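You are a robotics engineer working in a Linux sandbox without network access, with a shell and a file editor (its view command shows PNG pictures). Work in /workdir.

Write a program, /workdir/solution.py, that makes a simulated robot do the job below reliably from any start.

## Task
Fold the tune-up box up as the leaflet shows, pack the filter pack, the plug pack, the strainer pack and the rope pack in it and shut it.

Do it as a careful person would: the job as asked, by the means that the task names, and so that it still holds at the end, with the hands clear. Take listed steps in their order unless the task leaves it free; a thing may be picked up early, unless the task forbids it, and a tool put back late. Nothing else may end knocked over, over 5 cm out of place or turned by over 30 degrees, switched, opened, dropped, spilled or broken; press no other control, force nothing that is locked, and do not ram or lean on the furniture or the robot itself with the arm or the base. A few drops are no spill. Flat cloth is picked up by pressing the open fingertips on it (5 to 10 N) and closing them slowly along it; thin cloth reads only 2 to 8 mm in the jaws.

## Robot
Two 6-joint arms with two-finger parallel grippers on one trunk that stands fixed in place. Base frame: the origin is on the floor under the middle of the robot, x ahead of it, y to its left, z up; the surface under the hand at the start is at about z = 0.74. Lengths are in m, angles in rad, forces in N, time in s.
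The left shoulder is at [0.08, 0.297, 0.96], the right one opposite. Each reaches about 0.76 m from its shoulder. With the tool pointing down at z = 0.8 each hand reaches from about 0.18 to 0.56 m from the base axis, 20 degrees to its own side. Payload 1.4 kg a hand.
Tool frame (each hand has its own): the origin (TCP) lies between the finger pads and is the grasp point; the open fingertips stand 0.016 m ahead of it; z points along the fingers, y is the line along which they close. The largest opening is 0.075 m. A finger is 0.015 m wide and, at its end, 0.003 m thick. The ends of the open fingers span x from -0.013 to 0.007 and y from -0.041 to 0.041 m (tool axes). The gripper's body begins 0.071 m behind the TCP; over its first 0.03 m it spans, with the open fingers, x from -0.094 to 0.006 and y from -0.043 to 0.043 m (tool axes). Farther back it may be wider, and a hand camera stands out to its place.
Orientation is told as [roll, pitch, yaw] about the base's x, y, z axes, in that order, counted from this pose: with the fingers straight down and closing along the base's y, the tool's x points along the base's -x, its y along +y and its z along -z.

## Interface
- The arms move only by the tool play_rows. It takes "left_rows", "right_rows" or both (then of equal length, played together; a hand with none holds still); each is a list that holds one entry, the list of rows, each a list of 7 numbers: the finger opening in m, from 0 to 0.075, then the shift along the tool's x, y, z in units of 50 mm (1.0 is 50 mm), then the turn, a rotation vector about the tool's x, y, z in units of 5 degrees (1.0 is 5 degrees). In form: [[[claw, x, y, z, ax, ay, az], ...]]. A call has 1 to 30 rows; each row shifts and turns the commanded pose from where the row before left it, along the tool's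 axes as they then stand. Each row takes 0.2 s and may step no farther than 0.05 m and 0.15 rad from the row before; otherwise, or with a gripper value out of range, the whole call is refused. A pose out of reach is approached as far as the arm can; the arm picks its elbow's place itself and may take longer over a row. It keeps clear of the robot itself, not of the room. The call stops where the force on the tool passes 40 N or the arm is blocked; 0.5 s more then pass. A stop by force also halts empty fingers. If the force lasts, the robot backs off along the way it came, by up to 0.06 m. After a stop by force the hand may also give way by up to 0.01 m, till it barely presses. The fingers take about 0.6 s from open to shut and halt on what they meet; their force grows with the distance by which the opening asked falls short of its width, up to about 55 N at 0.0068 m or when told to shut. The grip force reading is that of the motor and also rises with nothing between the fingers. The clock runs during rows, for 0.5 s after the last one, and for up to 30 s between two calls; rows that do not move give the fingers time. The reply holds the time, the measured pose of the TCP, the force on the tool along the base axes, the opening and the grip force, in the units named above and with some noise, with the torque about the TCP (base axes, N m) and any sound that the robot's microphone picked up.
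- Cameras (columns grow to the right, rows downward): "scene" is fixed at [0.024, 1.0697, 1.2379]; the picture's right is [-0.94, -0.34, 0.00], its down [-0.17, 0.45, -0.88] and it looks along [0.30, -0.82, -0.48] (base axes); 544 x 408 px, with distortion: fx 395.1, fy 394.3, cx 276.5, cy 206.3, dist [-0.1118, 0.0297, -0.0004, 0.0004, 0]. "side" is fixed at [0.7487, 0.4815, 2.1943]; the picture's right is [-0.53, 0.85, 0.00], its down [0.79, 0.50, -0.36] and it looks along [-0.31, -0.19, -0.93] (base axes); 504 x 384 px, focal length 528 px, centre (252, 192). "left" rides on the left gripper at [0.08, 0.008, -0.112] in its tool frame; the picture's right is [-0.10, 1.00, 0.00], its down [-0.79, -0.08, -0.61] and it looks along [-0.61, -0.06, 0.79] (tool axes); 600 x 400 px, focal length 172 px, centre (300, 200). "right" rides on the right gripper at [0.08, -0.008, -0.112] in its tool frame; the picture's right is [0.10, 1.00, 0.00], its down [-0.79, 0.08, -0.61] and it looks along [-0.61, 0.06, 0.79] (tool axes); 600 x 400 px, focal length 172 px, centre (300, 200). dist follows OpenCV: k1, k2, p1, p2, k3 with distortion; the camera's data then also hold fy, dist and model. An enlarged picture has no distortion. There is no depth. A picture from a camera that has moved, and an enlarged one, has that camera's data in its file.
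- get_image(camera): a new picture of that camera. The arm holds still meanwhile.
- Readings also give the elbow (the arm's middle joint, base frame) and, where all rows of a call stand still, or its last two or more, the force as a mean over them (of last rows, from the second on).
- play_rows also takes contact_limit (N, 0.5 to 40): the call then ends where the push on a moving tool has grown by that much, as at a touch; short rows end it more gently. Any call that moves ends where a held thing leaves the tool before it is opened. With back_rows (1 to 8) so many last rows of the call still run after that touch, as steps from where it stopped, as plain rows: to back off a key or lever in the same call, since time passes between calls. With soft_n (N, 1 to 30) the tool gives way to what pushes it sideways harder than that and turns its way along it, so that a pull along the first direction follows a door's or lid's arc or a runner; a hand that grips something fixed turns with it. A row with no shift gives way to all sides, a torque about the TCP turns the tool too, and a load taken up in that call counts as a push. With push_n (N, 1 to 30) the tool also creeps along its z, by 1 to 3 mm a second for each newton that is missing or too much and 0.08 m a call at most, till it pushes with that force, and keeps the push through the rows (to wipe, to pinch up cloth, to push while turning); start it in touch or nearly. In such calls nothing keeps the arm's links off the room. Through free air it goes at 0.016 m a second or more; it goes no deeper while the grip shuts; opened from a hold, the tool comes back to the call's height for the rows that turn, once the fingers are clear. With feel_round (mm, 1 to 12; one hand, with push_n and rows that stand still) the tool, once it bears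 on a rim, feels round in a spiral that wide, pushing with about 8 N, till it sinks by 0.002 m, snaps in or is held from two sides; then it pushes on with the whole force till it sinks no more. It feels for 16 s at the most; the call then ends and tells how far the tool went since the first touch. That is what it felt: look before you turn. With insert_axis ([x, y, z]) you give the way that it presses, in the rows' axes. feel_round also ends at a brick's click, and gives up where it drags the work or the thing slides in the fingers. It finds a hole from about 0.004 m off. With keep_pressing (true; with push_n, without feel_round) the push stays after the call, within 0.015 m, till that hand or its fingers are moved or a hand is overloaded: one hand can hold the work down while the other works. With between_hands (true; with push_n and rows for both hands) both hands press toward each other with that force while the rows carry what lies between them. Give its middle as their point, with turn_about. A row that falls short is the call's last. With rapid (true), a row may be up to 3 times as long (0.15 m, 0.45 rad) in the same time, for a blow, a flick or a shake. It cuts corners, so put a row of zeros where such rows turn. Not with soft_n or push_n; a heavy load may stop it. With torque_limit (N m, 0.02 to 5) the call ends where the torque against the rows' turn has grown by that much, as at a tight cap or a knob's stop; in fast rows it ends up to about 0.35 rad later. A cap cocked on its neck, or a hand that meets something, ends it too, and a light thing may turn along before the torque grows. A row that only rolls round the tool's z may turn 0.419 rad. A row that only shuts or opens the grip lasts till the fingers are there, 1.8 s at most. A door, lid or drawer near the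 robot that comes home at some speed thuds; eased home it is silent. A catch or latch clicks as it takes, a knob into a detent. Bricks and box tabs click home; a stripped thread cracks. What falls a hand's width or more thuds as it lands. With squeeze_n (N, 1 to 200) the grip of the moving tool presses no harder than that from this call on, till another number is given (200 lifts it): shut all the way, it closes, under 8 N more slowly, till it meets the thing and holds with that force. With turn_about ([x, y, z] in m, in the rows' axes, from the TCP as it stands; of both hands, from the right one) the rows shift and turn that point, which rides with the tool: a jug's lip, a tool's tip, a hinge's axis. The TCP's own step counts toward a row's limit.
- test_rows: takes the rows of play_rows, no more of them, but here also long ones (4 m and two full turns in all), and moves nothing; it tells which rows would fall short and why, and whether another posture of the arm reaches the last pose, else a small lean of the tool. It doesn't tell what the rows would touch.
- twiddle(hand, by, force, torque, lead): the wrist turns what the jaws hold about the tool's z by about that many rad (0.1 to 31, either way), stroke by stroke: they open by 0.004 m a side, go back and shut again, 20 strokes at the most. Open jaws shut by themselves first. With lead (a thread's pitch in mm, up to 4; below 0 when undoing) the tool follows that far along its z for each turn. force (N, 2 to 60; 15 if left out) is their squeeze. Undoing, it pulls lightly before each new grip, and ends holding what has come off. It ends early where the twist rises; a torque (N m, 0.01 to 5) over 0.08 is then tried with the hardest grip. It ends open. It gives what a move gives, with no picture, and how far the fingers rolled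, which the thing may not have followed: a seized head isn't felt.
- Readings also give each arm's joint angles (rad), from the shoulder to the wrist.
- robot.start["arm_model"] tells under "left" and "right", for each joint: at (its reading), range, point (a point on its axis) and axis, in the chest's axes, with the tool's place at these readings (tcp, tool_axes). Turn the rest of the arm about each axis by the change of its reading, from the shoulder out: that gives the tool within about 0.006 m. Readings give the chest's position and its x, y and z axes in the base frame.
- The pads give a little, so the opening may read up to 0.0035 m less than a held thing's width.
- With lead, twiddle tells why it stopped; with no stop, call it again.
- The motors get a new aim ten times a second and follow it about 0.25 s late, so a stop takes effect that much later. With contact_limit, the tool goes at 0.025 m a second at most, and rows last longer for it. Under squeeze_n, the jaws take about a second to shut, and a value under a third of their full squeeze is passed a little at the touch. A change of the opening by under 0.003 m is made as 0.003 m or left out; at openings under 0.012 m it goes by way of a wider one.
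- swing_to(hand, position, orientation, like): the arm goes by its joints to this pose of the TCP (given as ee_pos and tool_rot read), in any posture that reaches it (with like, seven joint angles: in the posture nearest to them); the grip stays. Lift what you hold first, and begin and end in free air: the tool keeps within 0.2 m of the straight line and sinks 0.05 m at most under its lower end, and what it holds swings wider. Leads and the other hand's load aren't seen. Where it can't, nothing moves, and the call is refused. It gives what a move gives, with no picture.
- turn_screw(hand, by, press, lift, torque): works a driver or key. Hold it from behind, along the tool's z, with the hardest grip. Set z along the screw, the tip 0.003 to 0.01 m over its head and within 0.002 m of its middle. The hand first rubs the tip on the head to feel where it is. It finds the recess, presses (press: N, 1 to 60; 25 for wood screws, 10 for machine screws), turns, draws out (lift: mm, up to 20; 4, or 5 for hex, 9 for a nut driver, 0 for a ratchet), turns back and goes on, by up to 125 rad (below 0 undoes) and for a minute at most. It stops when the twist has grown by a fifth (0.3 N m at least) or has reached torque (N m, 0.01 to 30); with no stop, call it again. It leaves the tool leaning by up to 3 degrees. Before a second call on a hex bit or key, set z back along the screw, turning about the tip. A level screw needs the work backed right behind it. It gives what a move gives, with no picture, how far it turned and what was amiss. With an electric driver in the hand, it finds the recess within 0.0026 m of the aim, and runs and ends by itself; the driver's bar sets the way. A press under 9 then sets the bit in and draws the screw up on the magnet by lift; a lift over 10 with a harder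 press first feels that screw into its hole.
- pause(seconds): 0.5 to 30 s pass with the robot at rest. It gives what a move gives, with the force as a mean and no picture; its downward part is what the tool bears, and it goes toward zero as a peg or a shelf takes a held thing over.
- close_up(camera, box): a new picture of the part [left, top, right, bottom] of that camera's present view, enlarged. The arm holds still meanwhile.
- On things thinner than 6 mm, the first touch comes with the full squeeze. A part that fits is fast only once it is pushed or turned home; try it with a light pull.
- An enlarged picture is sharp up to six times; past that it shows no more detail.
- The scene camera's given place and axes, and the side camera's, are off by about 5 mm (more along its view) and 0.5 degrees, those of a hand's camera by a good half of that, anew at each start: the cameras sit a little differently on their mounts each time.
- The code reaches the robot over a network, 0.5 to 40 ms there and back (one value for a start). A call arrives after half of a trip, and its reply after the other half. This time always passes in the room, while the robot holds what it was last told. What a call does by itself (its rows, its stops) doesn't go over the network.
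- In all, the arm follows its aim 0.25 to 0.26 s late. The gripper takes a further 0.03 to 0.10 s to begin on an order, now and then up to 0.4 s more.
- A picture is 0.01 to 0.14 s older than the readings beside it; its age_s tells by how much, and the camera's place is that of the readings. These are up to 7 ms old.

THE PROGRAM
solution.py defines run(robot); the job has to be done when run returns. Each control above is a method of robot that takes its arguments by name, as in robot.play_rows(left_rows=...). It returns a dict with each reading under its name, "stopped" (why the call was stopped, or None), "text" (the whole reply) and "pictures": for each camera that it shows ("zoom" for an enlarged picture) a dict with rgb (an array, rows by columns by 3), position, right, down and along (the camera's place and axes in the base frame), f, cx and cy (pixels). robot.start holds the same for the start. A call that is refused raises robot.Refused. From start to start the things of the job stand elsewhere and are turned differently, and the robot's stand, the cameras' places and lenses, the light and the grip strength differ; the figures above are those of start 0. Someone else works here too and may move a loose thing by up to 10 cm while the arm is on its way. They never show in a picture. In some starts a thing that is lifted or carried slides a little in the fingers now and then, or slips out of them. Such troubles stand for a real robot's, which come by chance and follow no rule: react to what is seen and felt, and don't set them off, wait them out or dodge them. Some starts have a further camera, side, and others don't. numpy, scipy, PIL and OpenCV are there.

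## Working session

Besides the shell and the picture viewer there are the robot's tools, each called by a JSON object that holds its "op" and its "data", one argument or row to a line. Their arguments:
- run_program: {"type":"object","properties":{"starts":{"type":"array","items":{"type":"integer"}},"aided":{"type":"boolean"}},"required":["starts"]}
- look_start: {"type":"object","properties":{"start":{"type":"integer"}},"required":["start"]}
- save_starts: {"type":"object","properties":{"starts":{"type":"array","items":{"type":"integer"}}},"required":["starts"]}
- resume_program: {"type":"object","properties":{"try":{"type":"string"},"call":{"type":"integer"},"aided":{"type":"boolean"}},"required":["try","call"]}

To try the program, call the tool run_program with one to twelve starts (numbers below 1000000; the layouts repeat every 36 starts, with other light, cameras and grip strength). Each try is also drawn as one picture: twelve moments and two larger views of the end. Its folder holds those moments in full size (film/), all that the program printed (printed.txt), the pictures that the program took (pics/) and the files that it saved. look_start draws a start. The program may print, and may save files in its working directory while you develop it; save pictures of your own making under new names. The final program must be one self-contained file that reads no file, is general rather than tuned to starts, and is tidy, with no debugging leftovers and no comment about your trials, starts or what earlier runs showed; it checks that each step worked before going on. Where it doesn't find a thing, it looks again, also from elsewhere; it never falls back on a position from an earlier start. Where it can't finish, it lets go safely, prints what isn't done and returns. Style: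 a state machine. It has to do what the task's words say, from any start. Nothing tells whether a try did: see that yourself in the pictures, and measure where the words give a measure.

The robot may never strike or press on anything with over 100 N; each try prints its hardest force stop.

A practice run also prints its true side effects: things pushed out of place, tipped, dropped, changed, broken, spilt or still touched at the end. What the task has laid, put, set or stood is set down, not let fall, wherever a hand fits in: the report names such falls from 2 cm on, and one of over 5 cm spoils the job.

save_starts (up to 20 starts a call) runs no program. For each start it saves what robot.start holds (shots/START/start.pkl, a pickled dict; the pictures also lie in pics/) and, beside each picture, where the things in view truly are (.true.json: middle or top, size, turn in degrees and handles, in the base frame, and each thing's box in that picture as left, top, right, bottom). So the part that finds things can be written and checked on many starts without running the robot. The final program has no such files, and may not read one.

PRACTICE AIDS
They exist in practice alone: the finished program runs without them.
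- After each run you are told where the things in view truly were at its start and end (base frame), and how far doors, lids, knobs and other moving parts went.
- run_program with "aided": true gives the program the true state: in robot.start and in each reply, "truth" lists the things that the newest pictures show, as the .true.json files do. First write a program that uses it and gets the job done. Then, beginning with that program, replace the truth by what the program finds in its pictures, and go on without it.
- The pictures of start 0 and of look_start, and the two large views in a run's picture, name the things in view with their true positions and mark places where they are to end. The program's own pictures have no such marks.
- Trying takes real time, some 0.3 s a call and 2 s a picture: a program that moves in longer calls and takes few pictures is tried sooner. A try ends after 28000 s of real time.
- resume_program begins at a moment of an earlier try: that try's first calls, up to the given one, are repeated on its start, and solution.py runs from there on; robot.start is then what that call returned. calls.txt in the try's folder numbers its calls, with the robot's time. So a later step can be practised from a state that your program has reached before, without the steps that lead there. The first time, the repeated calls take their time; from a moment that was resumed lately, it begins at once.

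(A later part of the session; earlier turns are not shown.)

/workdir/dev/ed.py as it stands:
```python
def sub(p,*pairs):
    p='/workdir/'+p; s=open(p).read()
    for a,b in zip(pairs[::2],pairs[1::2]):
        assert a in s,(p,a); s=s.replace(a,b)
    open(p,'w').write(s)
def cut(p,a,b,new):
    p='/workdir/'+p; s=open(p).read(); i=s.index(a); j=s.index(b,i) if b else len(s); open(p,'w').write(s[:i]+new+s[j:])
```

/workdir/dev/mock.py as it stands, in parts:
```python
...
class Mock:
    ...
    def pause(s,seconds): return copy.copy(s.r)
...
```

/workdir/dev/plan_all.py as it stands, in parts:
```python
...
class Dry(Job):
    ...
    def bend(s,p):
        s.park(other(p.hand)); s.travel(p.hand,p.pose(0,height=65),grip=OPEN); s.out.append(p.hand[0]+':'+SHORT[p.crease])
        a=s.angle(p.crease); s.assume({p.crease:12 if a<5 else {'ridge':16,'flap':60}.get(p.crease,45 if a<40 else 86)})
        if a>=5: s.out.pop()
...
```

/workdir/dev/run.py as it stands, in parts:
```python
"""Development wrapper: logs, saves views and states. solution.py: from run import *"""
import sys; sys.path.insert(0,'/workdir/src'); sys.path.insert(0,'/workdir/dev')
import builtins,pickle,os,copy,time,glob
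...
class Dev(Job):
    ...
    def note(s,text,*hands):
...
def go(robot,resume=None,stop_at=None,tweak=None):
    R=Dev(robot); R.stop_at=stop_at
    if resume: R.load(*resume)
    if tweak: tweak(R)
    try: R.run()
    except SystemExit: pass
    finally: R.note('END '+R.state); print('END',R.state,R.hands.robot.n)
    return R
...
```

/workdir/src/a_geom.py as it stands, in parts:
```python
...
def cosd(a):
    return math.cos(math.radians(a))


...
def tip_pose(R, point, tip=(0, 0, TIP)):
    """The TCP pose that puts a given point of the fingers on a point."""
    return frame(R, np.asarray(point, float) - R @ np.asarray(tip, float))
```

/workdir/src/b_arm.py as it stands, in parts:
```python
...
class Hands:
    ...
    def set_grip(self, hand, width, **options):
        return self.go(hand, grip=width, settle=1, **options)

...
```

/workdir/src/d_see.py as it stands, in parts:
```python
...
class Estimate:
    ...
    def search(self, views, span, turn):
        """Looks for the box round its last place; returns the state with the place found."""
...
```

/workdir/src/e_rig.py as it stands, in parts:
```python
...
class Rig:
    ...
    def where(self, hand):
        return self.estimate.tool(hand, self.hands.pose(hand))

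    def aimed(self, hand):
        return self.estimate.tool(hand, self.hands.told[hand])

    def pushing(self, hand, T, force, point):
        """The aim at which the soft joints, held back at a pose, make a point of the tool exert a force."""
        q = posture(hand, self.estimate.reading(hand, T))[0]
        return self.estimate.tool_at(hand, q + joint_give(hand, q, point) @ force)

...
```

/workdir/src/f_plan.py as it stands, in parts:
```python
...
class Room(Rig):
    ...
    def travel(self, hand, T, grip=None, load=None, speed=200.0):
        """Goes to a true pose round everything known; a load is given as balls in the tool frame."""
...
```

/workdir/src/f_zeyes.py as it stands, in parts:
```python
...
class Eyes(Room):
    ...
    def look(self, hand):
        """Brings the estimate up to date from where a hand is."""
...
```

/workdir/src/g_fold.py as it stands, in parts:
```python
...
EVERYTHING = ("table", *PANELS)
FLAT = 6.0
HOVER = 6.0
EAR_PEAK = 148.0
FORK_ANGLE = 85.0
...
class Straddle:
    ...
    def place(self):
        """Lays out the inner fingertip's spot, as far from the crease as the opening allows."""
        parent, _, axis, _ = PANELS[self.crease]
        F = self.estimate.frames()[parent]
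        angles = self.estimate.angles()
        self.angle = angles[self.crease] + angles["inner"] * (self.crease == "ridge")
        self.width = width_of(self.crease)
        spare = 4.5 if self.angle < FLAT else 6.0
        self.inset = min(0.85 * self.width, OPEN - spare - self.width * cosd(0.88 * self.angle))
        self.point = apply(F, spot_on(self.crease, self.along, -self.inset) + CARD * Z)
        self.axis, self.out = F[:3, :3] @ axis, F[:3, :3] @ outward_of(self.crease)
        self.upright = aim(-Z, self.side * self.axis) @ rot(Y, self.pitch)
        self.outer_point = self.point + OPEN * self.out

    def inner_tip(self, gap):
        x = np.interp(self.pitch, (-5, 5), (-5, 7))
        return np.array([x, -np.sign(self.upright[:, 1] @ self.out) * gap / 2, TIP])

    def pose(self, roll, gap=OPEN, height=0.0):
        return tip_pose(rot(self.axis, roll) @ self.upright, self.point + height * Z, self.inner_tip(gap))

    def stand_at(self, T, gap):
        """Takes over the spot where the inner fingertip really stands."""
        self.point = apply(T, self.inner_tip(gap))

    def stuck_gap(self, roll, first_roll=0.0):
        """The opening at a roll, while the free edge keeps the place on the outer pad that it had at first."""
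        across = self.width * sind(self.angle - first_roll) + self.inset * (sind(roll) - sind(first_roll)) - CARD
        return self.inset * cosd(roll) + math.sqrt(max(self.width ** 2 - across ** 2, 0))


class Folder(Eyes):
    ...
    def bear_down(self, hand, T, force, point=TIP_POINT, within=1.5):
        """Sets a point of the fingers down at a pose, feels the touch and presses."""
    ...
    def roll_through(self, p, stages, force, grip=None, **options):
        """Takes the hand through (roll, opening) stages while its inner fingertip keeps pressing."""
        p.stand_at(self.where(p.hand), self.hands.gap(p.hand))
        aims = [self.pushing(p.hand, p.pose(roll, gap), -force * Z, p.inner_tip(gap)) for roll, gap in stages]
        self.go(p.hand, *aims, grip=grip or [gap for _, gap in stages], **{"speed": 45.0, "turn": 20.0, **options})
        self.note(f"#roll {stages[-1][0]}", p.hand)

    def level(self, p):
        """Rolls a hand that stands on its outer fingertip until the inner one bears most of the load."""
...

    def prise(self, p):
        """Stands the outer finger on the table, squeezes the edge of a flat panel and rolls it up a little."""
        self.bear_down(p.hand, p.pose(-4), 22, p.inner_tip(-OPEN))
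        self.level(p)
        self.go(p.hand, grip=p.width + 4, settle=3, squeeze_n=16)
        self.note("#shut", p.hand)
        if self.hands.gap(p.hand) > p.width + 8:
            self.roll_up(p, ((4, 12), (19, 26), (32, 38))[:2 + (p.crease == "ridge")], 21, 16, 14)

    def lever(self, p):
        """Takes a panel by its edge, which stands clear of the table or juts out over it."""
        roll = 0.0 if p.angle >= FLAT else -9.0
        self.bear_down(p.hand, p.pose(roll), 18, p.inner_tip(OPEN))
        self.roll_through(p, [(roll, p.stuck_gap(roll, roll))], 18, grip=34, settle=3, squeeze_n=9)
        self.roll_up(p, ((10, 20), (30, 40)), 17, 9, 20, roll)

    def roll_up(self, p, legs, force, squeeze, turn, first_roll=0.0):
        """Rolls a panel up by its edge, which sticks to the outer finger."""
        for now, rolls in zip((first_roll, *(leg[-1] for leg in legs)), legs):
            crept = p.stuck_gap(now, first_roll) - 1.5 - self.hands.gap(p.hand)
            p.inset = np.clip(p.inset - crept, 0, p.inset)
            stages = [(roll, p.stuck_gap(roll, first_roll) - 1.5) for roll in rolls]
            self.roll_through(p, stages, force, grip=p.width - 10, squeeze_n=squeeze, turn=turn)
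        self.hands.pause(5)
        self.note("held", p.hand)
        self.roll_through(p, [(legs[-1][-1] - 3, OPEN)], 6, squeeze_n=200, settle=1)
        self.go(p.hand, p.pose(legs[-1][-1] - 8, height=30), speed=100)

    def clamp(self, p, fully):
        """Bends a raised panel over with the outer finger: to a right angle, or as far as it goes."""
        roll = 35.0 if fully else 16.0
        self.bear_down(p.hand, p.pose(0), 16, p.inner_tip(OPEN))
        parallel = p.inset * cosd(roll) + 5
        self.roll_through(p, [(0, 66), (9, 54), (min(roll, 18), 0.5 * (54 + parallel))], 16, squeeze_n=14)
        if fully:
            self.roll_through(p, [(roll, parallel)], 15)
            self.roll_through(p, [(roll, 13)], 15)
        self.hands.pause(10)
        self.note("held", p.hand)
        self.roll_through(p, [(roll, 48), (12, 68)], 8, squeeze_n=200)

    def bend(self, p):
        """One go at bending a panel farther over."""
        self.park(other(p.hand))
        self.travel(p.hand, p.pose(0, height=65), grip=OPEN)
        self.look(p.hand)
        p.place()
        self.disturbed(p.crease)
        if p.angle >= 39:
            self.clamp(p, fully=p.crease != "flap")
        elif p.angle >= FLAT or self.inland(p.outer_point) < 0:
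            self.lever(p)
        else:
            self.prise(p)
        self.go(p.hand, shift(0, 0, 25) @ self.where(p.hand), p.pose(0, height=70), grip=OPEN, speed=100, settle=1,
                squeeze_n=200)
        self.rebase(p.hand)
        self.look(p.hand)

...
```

```bash
cd /workdir; python3 - <<'E'
import sys; sys.path.insert(0,'/workdir/dev')
from ed import *
sub('src/g_fold.py','''        """Lays out the inner fingertip's spot, as far from the crease as the opening allows."""''',
'''        """Lays out the inner fingertip's spot: by the crease for a low panel, else as far from it as may be."""''',
'''        spare = 4.5 if self.angle < FLAT else 6.0
        self.inset = min(0.85 * self.width, OPEN - spare - self.width * cosd(0.88 * self.angle))
''','''        span = self.width * cosd(0.88 * self.angle) + 5.5
        self.inset = 7.0 if self.angle < FLAT else 4.0 if self.angle < STEEP else min(0.85 * self.width, OPEN - span)
        self.gap = span + self.inset if self.angle < STEEP else OPEN
''',"self.outer_point = self.point + OPEN * self.out","self.outer_point = self.point + self.gap * self.out",
'''    def pose(self, roll, gap=OPEN, height=0.0):
        return tip_pose(rot(self.axis, roll) @ self.upright, self.point + height * Z, self.inner_tip(gap))''',
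'''    def pose(self, roll, gap=None, height=0.0):
        return tip_pose(rot(self.axis, roll) @ self.upright, self.point + height * Z, self.inner_tip(gap or self.gap))''',
"FLAT = 6.0\n","FLAT = 6.0\nSTEEP = 39.0\n","        if p.angle >= 39:","        if p.angle >= STEEP:",
'''        self.travel(p.hand, p.pose(0, height=65), grip=OPEN)
        self.look(p.hand)
        p.place()
''','''        self.travel(p.hand, p.pose(0, height=65), grip=p.gap)
        self.look(p.hand)
        p.place()
        self.hands.set_grip(p.hand, p.gap, squeeze_n=200)
''')
cut('src/g_fold.py',"    def prise(self, p):","    def clamp(self",'''    def prise(self, p):
        """Stands the outer finger on the table, squeezes the edge of a flat panel and rolls it up."""
        self.bear_down(p.hand, p.pose(-4.5), 22, p.inner_tip(-p.gap))
        self.level(p)
        missing = np.clip(22 - self.hands.force(p.hand)[2], 0, 9)
        self.go(p.hand, self.pushing(p.hand, self.aimed(p.hand), -missing * Z, p.inner_tip(0)), settle=1)
        self.go(p.hand, grip=p.width - 3, settle=3, squeeze_n=13)
        self.note("#shut", p.hand)
        if self.hands.gap(p.hand) > p.width - 1.5:
            self.roll_up(p, 0.0)

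    def lever(self, p):
        """Takes a panel by its edge, which stands clear of the table or juts out over it."""
        roll = 0.0 if p.angle >= FLAT else -9.0
        self.bear_down(p.hand, p.pose(roll), 20, p.inner_tip(p.gap))
        self.roll_through(p, [(roll, p.stuck_gap(roll, roll))], 20, grip=0.55 * p.width, settle=3, squeeze_n=10)
        self.roll_up(p, roll)

    def roll_up(self, p, first_roll):
        """Rolls a panel up by its edge, which sticks to the outer finger, while the inner one is wedged in the crease.

        The wrist sinks from a roll of about ten degrees on, and the joints' friction then eats part of the push."""
        p.stand_at(self.where(p.hand), self.hands.gap(p.hand))
        extra = 0.0
        for roll in (roll for roll in (-3, 5, 10, 15, 20, 26, 33, 40) if roll > first_roll):
            force, gap = np.interp(roll, (5, 12), (22, 27)), min(self.hands.gap(p.hand), p.stuck_gap(roll, first_roll))
            push = -(force + extra) * Z - 3 * p.out
            self.go(p.hand, self.pushing(p.hand, p.pose(roll, gap), push, p.inner_tip(gap)), grip=0.55 * p.width,
                    squeeze_n=15, speed=45, turn=14)
            extra = np.clip(extra + np.clip(0.7 * (force - self.hands.force(p.hand)[2]), -5, 4), -6, 9)
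            self.note(f"#roll {roll}", p.hand)
        self.hands.pause(5)
        self.roll_through(p, [(37, OPEN)], 4, squeeze_n=200, settle=1)
        self.go(p.hand, p.pose(32, OPEN, 30), speed=100)

''')
sub('src/g_fold.py',"p.pose(0, height=70), grip=OPEN","p.pose(0, OPEN, 70), grip=OPEN")
sub('dev/plan_all.py',"p.pose(0,height=65),grip=OPEN","p.pose(0,height=65),grip=p.gap")
E
cat > solution.py <<'E'
import sys; sys.path.insert(0,'/workdir/dev')
from run import *
def run(robot): go(robot,stop_at=lambda R:R.state=='turn_ears' or R.hands.robot.n>380)
E
cat > dev/bends.py <<'E'
"""one line per bend: python3 dev/bends.py RUN"""
import sys,glob,re
for d in sorted(glob.glob(f'/workdir/runs/{sys.argv[1]}*')):
    print(d.split('/')[-1]); cur=[]
    for l in list(open(d+'/log.txt'))+['[0] 0s == end']:
        t=l.split(' ',2)[2].strip(); n=l.split(']')[0][1:]
        if t.startswith('=='):
            if len(cur)>1: print('  ',' '.join(cur))
            cur=[n+':']
        elif t.startswith(('shut','roll')):
            m=re.search(r'F=(\S+) g=([\d.]+)/(\d+)N',t); a=re.search(r'\{(.*?)\}',t)
            cur.append(f"{t.split()[1] if t[0]=='r' else 'sh'}[{m[1].split(',')[2]} {float(m[2]):.0f}/{m[3]}{' '+a[1].split('=')[1].split()[0]+'°' if a else ''}]")
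        elif t.startswith('!!'): 
            if 'changed' not in t and 'as much' not in t: cur.append('!!'+t[25:50])
        elif t.startswith('RECOVER'): cur.append(t[:50])
        elif re.match(r'v\d+ at',t) and '=' in t and len(cur)>1: cur.append('-> '+' '.join(x for x in t.split() if '=' in x))
E
```

```text
(no output)
```

{"op": "run_program", "data": {
  "starts": [0,21,5,3],
  "aided": true
}}

```text
start 0: the program ran to its end; ended at 557 s after 369 calls; force stops 1, the hardest at 48 N; side effects: none; picture: runs/102_start0/film.png
truly, at the start (base frame, m): tune-up box middle [0.415, 0.329, 0.741], turned 22.0 degrees; filter pack middle [0.283, -0.048, 0.753], turned -109.0 degrees; tune-up box inside top [0.414, 0.331, 0.743], turned 22.0 degrees; plug pack middle [0.28, 0.083, 0.752], turned 173.0 degrees; strainer pack middle [0.492, 0.034, 0.754], turned -161.0 degrees; rope pack middle [0.626, -0.037, 0.752], turned -42.0 degrees; tune-up box left side middle [0.301, 0.283, 0.741], turned to 0.0 degrees (shut 90.0, open 0.0); tune-up box left front ear middle [0.343, 0.179, 0.741], turned to -0.0 degrees (shut 90.0, open 0.0); tune-up box left back ear middle [0.259, 0.387, 0.741], turned to 0.0 degrees (shut 90.0, open 0.0); tune-up box front wall middle [0.458, 0.224, 0.741], turned to -0.0 degrees (shut 90.0, open 0.0); tune-up box back wall middle [0.372, 0.434, 0.741], turned to -0.0 degrees (shut 90.0, open 0.0); tune-up box wall top middle [0.469, 0.197, 0.741], turned to -0.0 degrees (shut 90.0, open 0.0); tune-up box inner wall middle [0.48, 0.17, 0.741], turned to -0.0 degrees (shut 90.0, open 0.0); tune-up box left lid wing middle [0.226, 0.495, 0.741], turned to 0.0 degrees (shut 90.0, open 0.0); tune-up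 box right side middle [0.529, 0.376, 0.741], turned to 0.0 degrees (shut 90.0, open 0.0); tune-up box lid middle [0.332, 0.534, 0.741], turned to 0.0 degrees (shut 90.0, open 0.0)
truly, at the end (base frame, m): tune-up box middle [0.409, 0.334, 0.742], turned 21.0 degrees; filter pack middle [0.31, -0.379, 0.753], turned 179.0 degrees; tune-up box inside top [0.408, 0.335, 0.743], turned 21.0 degrees; plug pack middle [0.573, -0.407, 0.752], turned -2.0 degrees; strainer pack middle [0.451, -0.404, 0.754], turned 178.0 degrees; rope pack middle [0.577, -0.296, 0.752], turned -1.0 degrees; tune-up box left side middle [0.315, 0.298, 0.768], turned to 81.6 degrees (shut 90.0, open 0.0); tune-up box left back ear middle [0.274, 0.403, 0.768], turned to -1.0 degrees (shut 90.0, open 0.0); tune-up box back wall middle [0.368, 0.44, 0.742], turned to 0.0 degrees (shut 90.0, open 0.0); tune-up box left front ear middle [0.355, 0.193, 0.768], turned to -1.0 degrees (shut 90.0, open 0.0); tune-up box left lid wing middle [0.223, 0.503, 0.742], turned to 0.0 degrees (shut 90.0, open 0.0); tune-up box front wall middle [0.449, 0.228, 0.742], turned to 0.0 degrees (shut 90.0, open 0.0); tune-up box lid middle [0.33, 0.541, 0.742], turned to -0.0 degrees (shut 90.0, open 0.0); tune-up box right side middle [0.502, 0.369, 0.768], turned to 83.7 degrees (shut 90.0, open 0.0); tune-up box right back ear middle [0.461, 0.475, 0.768], turned to 0.2 degrees (shut 90.0, open 0.0); tune-up box wall top middle [0.46, 0.2, 0.742], turned to -0.0 degrees (shut 90.0, open 0.0)
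truly, parts that move: tune-up box left side turns from 90 (shut) to 0 (open) degrees: 0 at the start, 0 to 137.4 on the way, 81.6 at the end; tune-up box left front ear turns from 90 (shut) to 0 (open) degrees: -0 at the start, -4.2 to -0 on the way, -1 at the end; tune-up box left back ear turns from 90 (shut) to 0 (open) degrees: 0 at the start, -4.3 to 0 on the way, -1 at the end; tune-up box front wall turns from 90 (shut) to 0 (open) degrees: -0 at the start, -0 to 0.1 on the way, 0 at the end; tune-up box back wall turns from 90 (shut) to 0 (open) degrees: -0 at the start, -0 to 0.1 on the way, 0 at the end; tune-up box wall top turns from 90 (shut) to 0 (open) degrees: -0 at the start, -0 to -0 on the way, -0 at the end; tune-up box inner wall turns from 90 (shut) to 0 (open) degrees: -0 at the start, -0 to -0 on the way, -0 at the end; tune-up box left lid wing turns from 90 (shut) to 0 (open) degrees: 0 at the start, 0 to 0 on the way, 0 at the end
make_room: a pose is out of the arm's reach
raise_sides: the arm was stopped: stopped in row 1 (left hand): the force on the tool passed its limit at 48 N (the readings are from after the stop); the commanded pose is now the measured one
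END turn_ears 369

start 21: the program ran to its end; ended at 558 s after 353 calls; force stops 0; side effects: none; picture: runs/102_start21/film.png
truly, at the start (base frame, m): tune-up box middle [0.462, 0.039, 0.741], turned -1.0 degrees; filter pack middle [0.372, -0.276, 0.753], turned 173.0 degrees; tune-up box inside top [0.462, 0.041, 0.743], turned -1.0 degrees; plug pack middle [0.489, -0.223, 0.752], turned 16.0 degrees; strainer pack middle [0.621, -0.353, 0.754], turned 8.0 degrees; rope pack middle [0.631, -0.236, 0.752], turned -141.0 degrees; tune-up box left side middle [0.339, 0.042, 0.741], turned to 0.0 degrees (shut 90.0, open 0.0); tune-up box left front ear middle [0.337, -0.071, 0.741], turned to -0.0 degrees (shut 90.0, open 0.0); tune-up box left back ear middle [0.341, 0.154, 0.741], turned to 0.0 degrees (shut 90.0, open 0.0); tune-up box front wall middle [0.46, -0.074, 0.741], turned to -0.0 degrees (shut 90.0, open 0.0); tune-up box back wall middle [0.464, 0.153, 0.741], turned to -0.0 degrees (shut 90.0, open 0.0); tune-up box wall top middle [0.459, -0.104, 0.741], turned to -0.0 degrees (shut 90.0, open 0.0); tune-up box left lid wing middle [0.354, 0.266, 0.741], turned to 0.0 degrees (shut 90.0, open 0.0); tune-up box inner wall middle [0.459, -0.133, 0.741], turned to -0.0 degrees (shut 90.0, open 0.0); tune-up box lid middle [0.466, 0.261, 0.741], turned to 0.0 degrees (shut 90.0, open 0.0); tune-up box right side middle [0.585, 0.037, 0.741], turned to 0.0 degrees (shut 90.0, open 0.0)
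truly, at the end (base frame, m): tune-up box middle [0.39, 0.054, 0.742], turned 0.0 degrees; filter pack middle [0.347, -0.476, 0.753], turned 90.0 degrees; tune-up box inside top [0.39, 0.056, 0.743], turned 0.0 degrees; plug pack middle [0.427, -0.476, 0.752], turned -89.0 degrees; strainer pack middle [0.621, -0.353, 0.754], turned 8.0 degrees; rope pack middle [0.631, -0.236, 0.752], turned -141.0 degrees; tune-up box right side middle [0.491, 0.054, 0.768], turned to 80.9 degrees (shut 90.0, open 0.0); tune-up box right back ear middle [0.491, 0.167, 0.768], turned to -1.2 degrees (shut 90.0, open 0.0); tune-up box back wall middle [0.39, 0.167, 0.742], turned to 0.0 degrees (shut 90.0, open 0.0); tune-up box right front ear middle [0.492, -0.058, 0.768], turned to -1.1 degrees (shut 90.0, open 0.0); tune-up box right lid wing middle [0.503, 0.279, 0.742], turned to 0.1 degrees (shut 90.0, open 0.0); tune-up box front wall middle [0.391, -0.059, 0.742], turned to 0.0 degrees (shut 90.0, open 0.0); tune-up box lid middle [0.39, 0.275, 0.742], turned to -0.0 degrees (shut 90.0, open 0.0); tune-up box left side middle [0.289, 0.054, 0.768], turned to 78.6 degrees (shut 90.0, open 0.0); tune-up box left back ear middle [0.288, 0.167, 0.767], turned to -0.5 degrees (shut 90.0, open 0.0); tune-up box wall top middle [0.391, -0.089, 0.742], turned to -0.0 degrees (shut 90.0, open 0.0)
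truly, parts that move: tune-up box left side turns from 90 (shut) to 0 (open) degrees: 0 at the start, 0 to 134.1 on the way, 78.6 at the end; tune-up box left front ear turns from 90 (shut) to 0 (open) degrees: -0 at the start, -0.5 to -0 on the way, -0.5 at the end; tune-up box left back ear turns from 90 (shut) to 0 (open) degrees: 0 at the start, -0.6 to 0 on the way, -0.5 at the end; tune-up box front wall turns from 90 (shut) to 0 (open) degrees: -0 at the start, -0 to 0.1 on the way, 0 at the end; tune-up box back wall turns from 90 (shut) to 0 (open) degrees: -0 at the start, -0 to 0.1 on the way, 0 at the end; tune-up box wall top turns from 90 (shut) to 0 (open) degrees: -0 at the start, -0 to -0 on the way, -0 at the end; tune-up box left lid wing turns from 90 (shut) to 0 (open) degrees: 0 at the start, 0 to 0 on the way, 0 at the end; tune-up box inner wall turns from 90 (shut) to 0 (open) degrees: -0 at the start, -0 to -0 on the way, 0 at the end
END turn_ears 353

start 5: the program ran to its end; ended at 503 s after 317 calls; force stops 0; side effects: none; picture: runs/102_start5/film.png
truly, at the start (base frame, m): tune-up box middle [0.534, 0.224, 0.741], turned 19.0 degrees; filter pack middle [0.471, -0.102, 0.753], turned 166.0 degrees; tune-up box inside top [0.533, 0.226, 0.743], turned 19.0 degrees; plug pack middle [0.592, -0.051, 0.752], turned -124.0 degrees; strainer pack middle [0.389, -0.009, 0.754], turned -49.0 degrees; rope pack middle [0.728, -0.018, 0.752], turned 1.0 degrees; tune-up box left side middle [0.417, 0.184, 0.741], turned to 0.0 degrees (shut 90.0, open 0.0); tune-up box left back ear middle [0.381, 0.291, 0.741], turned to 0.0 degrees (shut 90.0, open 0.0); tune-up box left front ear middle [0.454, 0.078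, 0.741], turned to -0.0 degrees (shut 90.0, open 0.0); tune-up box back wall middle [0.497, 0.331, 0.741], turned to -0.0 degrees (shut 90.0, open 0.0); tune-up box front wall middle [0.57, 0.117, 0.741], turned to -0.0 degrees (shut 90.0, open 0.0); tune-up box left lid wing middle [0.354, 0.4, 0.741], turned to 0.0 degrees (shut 90.0, open 0.0); tune-up box wall top middle [0.58, 0.089, 0.741], turned to -0.0 degrees (shut 90.0, open 0.0); tune-up box inner wall middle [0.59, 0.061, 0.741], turned to -0.0 degrees (shut 90.0, open 0.0); tune-up box lid middle [0.461, 0.434, 0.741], turned to 0.0 degrees (shut 90.0, open 0.0); tune-up box right side middle [0.65, 0.264, 0.741], turned to 0.0 degrees (shut 90.0, open 0.0)
truly, at the end (base frame, m): tune-up box middle [0.41, 0.055, 0.742], turned -19.0 degrees; filter pack middle [0.456, -0.445, 0.753], turned -180.0 degrees; tune-up box inside top [0.411, 0.057, 0.743], turned -19.0 degrees; plug pack middle [0.624, -0.444, 0.752], turned -180.0 degrees; strainer pack middle [0.371, -0.344, 0.754], turned -89.0 degrees; rope pack middle [0.728, -0.018, 0.752], turned 1.0 degrees; tune-up box left side middle [0.316, 0.088, 0.768], turned to 83.0 degrees (shut 90.0, open 0.0); tune-up box back wall middle [0.448, 0.162, 0.742], turned to 0.0 degrees (shut 90.0, open 0.0); tune-up box left back ear middle [0.354, 0.194, 0.768], turned to -0.2 degrees (shut 90.0, open 0.0); tune-up box front wall middle [0.373, -0.052, 0.742], turned to 0.0 degrees (shut 90.0, open 0.0); tune-up box left front ear middle [0.279, -0.018, 0.768], turned to -0.3 degrees (shut 90.0, open 0.0); tune-up box right side middle [0.508, 0.021, 0.767], turned to 75.8 degrees (shut 90.0, open 0.0); tune-up box wall top middle [0.363, -0.08, 0.742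], turned to 0.0 degrees (shut 90.0, open 0.0); tune-up box right back ear middle [0.545, 0.127, 0.767], turned to 0.0 degrees (shut 90.0, open 0.0); tune-up box right front ear middle [0.47, -0.085, 0.767], turned to 0.0 degrees (shut 90.0, open 0.0); tune-up box inner wall middle [0.353, -0.108, 0.742], turned to 0.0 degrees (shut 90.0, open 0.0)
truly, parts that move: tune-up box left side turns from 90 (shut) to 0 (open) degrees: 0 at the start, 0 to 139.6 on the way, 83 at the end; tune-up box left back ear turns from 90 (shut) to 0 (open) degrees: 0 at the start, -7.5 to 0 on the way, -0.2 at the end; tune-up box left front ear turns from 90 (shut) to 0 (open) degrees: -0 at the start, -7.3 to -0 on the way, -0.3 at the end; tune-up box back wall turns from 90 (shut) to 0 (open) degrees: -0 at the start, -0.1 to 0.1 on the way, 0 at the end; tune-up box front wall turns from 90 (shut) to 0 (open) degrees: -0 at the start, -0 to 0.1 on the way, 0 at the end; tune-up box left lid wing turns from 90 (shut) to 0 (open) degrees: 0 at the start, 0 to 0 on the way, -0 at the end; tune-up box wall top turns from 90 (shut) to 0 (open) degrees: -0 at the start, -0 to -0 on the way, 0 at the end; tune-up box inner wall turns from 90 (shut) to 0 (open) degrees: -0 at the start, -0 to -0 on the way, 0 at the end
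make_room: a pose is out of the arm's reach
END turn_ears 317

start 3: the program ran to its end; ended at 269 s after 172 calls; force stops 0; side effects: none; picture: runs/102_start3/film.png
truly, at the start (base frame, m): tune-up box middle [0.398, 0.047, 0.741], turned 8.0 degrees; filter pack middle [0.348, -0.268, 0.753], turned -137.0 degrees; tune-up box inside top [0.398, 0.049, 0.743], turned 8.0 degrees; plug pack middle [0.463, -0.219, 0.752], turned 44.0 degrees; strainer pack middle [0.611, 0.101, 0.754], turned 136.0 degrees; rope pack middle [0.67, -0.192, 0.752], turned -39.0 degrees; tune-up box left side middle [0.276, 0.03, 0.741], turned to 0.0 degrees (shut 90.0, open 0.0); tune-up box left back ear middle [0.26, 0.141, 0.741], turned to 0.0 degrees (shut 90.0, open 0.0); tune-up box inner wall middle [0.422, -0.124, 0.741], turned to -0.0 degrees (shut 90.0, open 0.0); tune-up box back wall middle [0.382, 0.159, 0.741], turned to -0.0 degrees (shut 90.0, open 0.0); tune-up box wall top middle [0.418, -0.095, 0.741], turned to -0.0 degrees (shut 90.0, open 0.0); tune-up box left front ear middle [0.292, -0.082, 0.741], turned to -0.0 degrees (shut 90.0, open 0.0); tune-up box front wall middle [0.414, -0.065, 0.741], turned to -0.0 degrees (shut 90.0, open 0.0); tune-up box left lid wing middle [0.254, 0.254, 0.741], turned to 0.0 degrees (shut 90.0, open 0.0); tune-up box lid middle [0.366, 0.266, 0.741], turned to 0.0 degrees (shut 90.0, open 0.0); tune-up box right side middle [0.52, 0.065, 0.741], turned to 0.0 degrees (shut 90.0, open 0.0)
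truly, at the end (base frame, m): tune-up box middle [0.398, 0.047, 0.741], turned 8.0 degrees; filter pack middle [0.391, -0.449, 0.753], turned -180.0 degrees; tune-up box inside top [0.398, 0.049, 0.743], turned 8.0 degrees; plug pack middle [0.27, -0.421, 0.752], turned -90.0 degrees; strainer pack middle [0.587, 0.11, 0.754], turned 153.0 degrees; rope pack middle [0.67, -0.192, 0.752], turned -39.0 degrees; tune-up box lid flap middle [0.352, 0.369, 0.741], turned to 0.0 degrees (shut 90.0, open 0.0); tune-up box left lid wing middle [0.254, 0.254, 0.741], turned to 0.0 degrees (shut 90.0, open 0.0); tune-up box lid middle [0.366, 0.266, 0.741], turned to 0.0 degrees (shut 90.0, open 0.0); tune-up box left back ear middle [0.26, 0.141, 0.741], turned to 0.0 degrees (shut 90.0, open 0.0); tune-up box right lid wing middle [0.477, 0.286, 0.741], turned to 0.0 degrees (shut 90.0, open 0.0); tune-up box back wall middle [0.382, 0.159, 0.741], turned to -0.0 degrees (shut 90.0, open 0.0); tune-up box left front ear middle [0.292, -0.082, 0.741], turned to -0.0 degrees (shut 90.0, open 0.0); tune-up box inner wall middle [0.422, -0.124, 0.741], turned to -0.0 degrees (shut 90.0, open 0.0); tune-up box right back ear middle [0.504, 0.176, 0.741], turned to 0.0 degrees (shut 90.0, open 0.0); tune-up box wall top middle [0.418, -0.095, 0.741], turned to -0.0 degrees (shut 90.0, open 0.0)
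truly, parts that move: tune-up box left side turns from 90 (shut) to 0 (open) degrees: 0 at the start, 0 to 0 on the way, 0 at the end; tune-up box left back ear turns from 90 (shut) to 0 (open) degrees: 0 at the start, 0 to 0 on the way, 0 at the end; tune-up box inner wall turns from 90 (shut) to 0 (open) degrees: -0 at the start, -0 to -0 on the way, -0 at the end; tune-up box back wall turns from 90 (shut) to 0 (open) degrees: -0 at the start, -0 to -0 on the way, -0 at the end; tune-up box wall top turns from 90 (shut) to 0 (open) degrees: -0 at the start, -0 to -0 on the way, -0 at the end; tune-up box left front ear turns from 90 (shut) to 0 (open) degrees: -0 at the start, -0 to -0 on the way, -0 at the end; tune-up box front wall turns from 90 (shut) to 0 (open) degrees: -0 at the start, -0 to -0 on the way, -0 at the end; tune-up box left lid wing turns from 90 (shut) to 0 (open) degrees: 0 at the start, 0 to 0 on the way, 0 at the end
make_room: the filter pack is not where it was
Not done: stopped at 'make room' (can't fetch the strainer pack).
END make_room 172
```

```bash
cd /workdir; python3 dev/bends.py 102 | cut -c1-260
```

```text
102_start0
   81: RECOVER a pose is out of the arm's reach
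   123: sh[20 59/10] 5[14 52/7 8°] 10[22 50/13 13°] 15[27 50/12 18°] 20[25 50/12 23°] 26[21 32/0 5°] 33[25 27/0] 40[26 28/0] 37[6 75/0] -> nS=5/5
   152: sh[15 60/9] 5[19 59/13 14°] 10[20 59/11 20°] 15[23 58/9 26°] 20[23 52/8 29°] 26[24 49/16] 33[23 49/16 36°] 40[25 49/16 43°] 37[7 74/0 21°] -> nS=21/21
   181: 0.0[17 52/7] 5[18 48/11 26°] 10[22 48/9 32°] 15[28 48/16 37°] 20[29 47/14 42°] 26[26 47/12 48°] 33[27 47/11 55°] 40[28 46/16 62°] 37[10 75/0 34°] -> nS=35/34
   202: 0.0[20 38/4 47°] 5[22 30/1 60°] 10[27 30/0 66°] 15[28 30/0 70°] 20[28 29/0 75°] 26[27 29/0 81°] 33[29 29/0 88°] 40[27 29/0 94°] 37[12 74/0 54°] -> nS=54/54
   224: 18[16 49/1 86°] 35.0[15 33/0 114°] 35.0[11 13/3 126°] 12[11 67/0 74°] -> nS=74/74
   239: sh[21 60/11] 5[23 59/16 10°] 10[25 59/14 15°] 15[25 58/11 21°] 20[22 50/13 24°] 26[21 49/11 31°] 33[21 49/10 37°] 40[22 49/10 43°] 37[17 74/0 21°] -> fS=22/21
   268: 0.0[20 52/9] 5[20 48/9 27°] 10[24 48/15 32°] 15[25 48/15 37°] 20[25 47/13 42°] 26[24 47/12 48°] 33[24 47/10 56°] 40[28 46/16 62°] !! hand): the force passed  RECOVER the arm was stopped: stopped in row 1 (lef -> fS=34/34
   297: 0.0[21 31/3 56°] 5[23 30/0 63°] 10[26 30/0 67°] 15[27 30/0 72°] 20[27 30/0 77°] 26[26 30/0 83°] 33[34 30/0 90°] 40[28 30/0 96°] 37[16 74/0 54°] -> fS=54/54
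   320: 18[21 46/0 91°] 35.0[20 33/0 116°] 35.0[13 20/3 130°] 12[11 68/0 75°] -> fS=74/75
   337: 18[21 48/0 103°] 35.0[18 41/0 120°] 35.0[12 25/5 138°] 12[6 68/0 84°] -> fS=83/84
   354: 18[18 49/0 100°] 35.0[15 43/0 117°] 35.0[8 20/3 136°] 12[1 68/0 82°] -> nS=81/82
102_start21
   101: sh[20 56/9] 5[22 55/12 6°] 10[24 55/11 11°] 15[25 55/10 16°] 20[22 30/0 0°] 26[30 29/0] 33[28 29/0] 40[28 29/0] 37[8 74/0] -> nS=0/0
   133: sh[22 60/10] 5[24 60/10 6°] 10[24 60/13 12°] 15[25 59/12 18°] 20[27 59/10 23°] 26[22 39/0 6°] 33[28 29/0] 40[27 28/0] 37[8 74/0] -> nS=5/6
   163: sh[20 62/9] 5[25 60/11 13°] 10[24 60/9 18°] 15[27 60/12 25°] 20[27 59/9 30°] 26[26 54/8 36°] 33[25 49/14 42°] 40[26 49/13 49°] 37[8 74/0 23°] -> nS=21/23
   197: 0.0[21 55/11] 5[22 54/10 28°] 10[26 53/12 34°] 15[27 52/9 39°] 20[27 51/10 45°] 26[25 46/15 50°] 33[27 46/13 58°] 40[27 46/12 64°] !!t hand): the held he tool 37[3 42/3] -> nS=34/36
   218: 0.0[21 41/5 48°] 5[26 31/1 64°] 10[25 28/0 74°] 15[28 28/0 79°] 20[27 28/0 84°] 26[26 28/0 89°] 33[28 30/0 93°] 40[28 29/0 99°] 37[12 74/0 57°] -> nS=55/57
   239: 18[17 46/0 93°] 35.0[14 34/0 117°] 35.0[14 20/3 133°] 12[8 68/0 79°] -> nS=77/79
   254: sh[22 60/10] 5[24 60/14 9°] 10[24 60/12 15°] 15[26 59/10 21°] 20[25 58/11 26°] 26[22 52/8 32°] 33[21 49/14 37°] 40[21 48/11 43°] 37[15 74/0 20°] -> fS=21/20
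   293: 0.0[22 54/10] 5[22 53/9 26°] 10[24 52/10 31°] 15[26 52/9 36°] 20[25 51/10 42°] 26[24 48/14 47°] 33[22 47/14 54°] 40[26 47/13 61°] 37[16 74/0 33°] -> fS=34/33
   315: 0.0[20 49/8] 5[22 40/5 48°] 10[23 30/2 66°] 15[25 29/0 73°] 20[24 29/0 78°] 26[23 29/0 84°] 33[22 28/0 90°] 40[24 28/0 97°] 37[15 74/0 55°] -> fS=55/55
   337: 18[15 43/0 95°] 35.0[15 33/0 118°] 35.0[11 22/2 133°] 12[5 68/0 81°] -> fS=79/81
102_start3
   61: RECOVER the filter pack is not where it was
102_start5
   76: RECOVER a pose is out of the arm's reach
   119: sh[22 58/9] 5[21 58/15 8°] 10[25 57/13 14°] 15[26 57/12 19°] 20[26 57/9 24°] 26[25 37/0 7°] 33[25 29/0] 40[29 28/0] 37[12 74/0] -> fS=7/7
   151: 0.0[22 55/14] 5[23 55/13 12°] 10[24 54/12 18°] 15[27 54/10 23°] 20[26 54/9 28°] 26[26 53/9 34°] 33[25 49/16 40°] 40[27 49/16 47°] 37[11 74/0 16°] -> fS=19/19
   173: 0.0[21 53/10] 5[22 52/12 24°] 10[24 52/11 30°] 15[26 51/11 35°] 20[25 51/9 40°] 26[25 49/10 46°] 33[25 48/9 53°] 40[30 48/16 60°] 37[12 74/0 33°] -> fS=34/33
   194: 0.0[19 49/10] 5[22 47/10 39°] 10[24 46/11 45°] 15[25 44/10 51°] 20[25 43/10 56°] 26[24 42/12 62°] 33[27 41/10 69°] 40[28 41/14 77°] !! hand): the held te tool; 37[3 37/0] -> fS=43/44
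   215: 18[21 49/2 82°] 35.0[20 28/0 117°] 35.0[10 14/4 130°] 12[9 68/0 77°] -> fS=76/77
   231: -9.0[24 59/22] -3[23 59/16 7°] 5[24 59/14 16°] 10[26 58/12 22°] 15[28 58/15 28°] 20[28 57/12 34°] 26[27 56/10 40°] 33[23 49/11 45°] 40[26 49/16 53°] 37[9 74/0 28°] -> nS=28/28
   252: 0.0[19 51/11] 5[23 50/11 34°] 10[24 49/9 39°] 15[26 48/12 45°] 20[27 47/11 50°] 26[25 45/10 57°] 33[29 44/8 63°] 40[25 43/14 71°] !! hand): the held te tool; 37[4 39/2] -> nS=40/40
   272: 18[23 48/1 80°] 35.0[18 26/0 118°] 35.0[14 15/4 127°] 12[13 68/0 75°] -> nS=74/75
   287: 18[17 57/0 94°] 35.0[14 41/0 120°] 35.0[14 14/5 139°] 12[10 68/0 83°] -> nS=82/83
```

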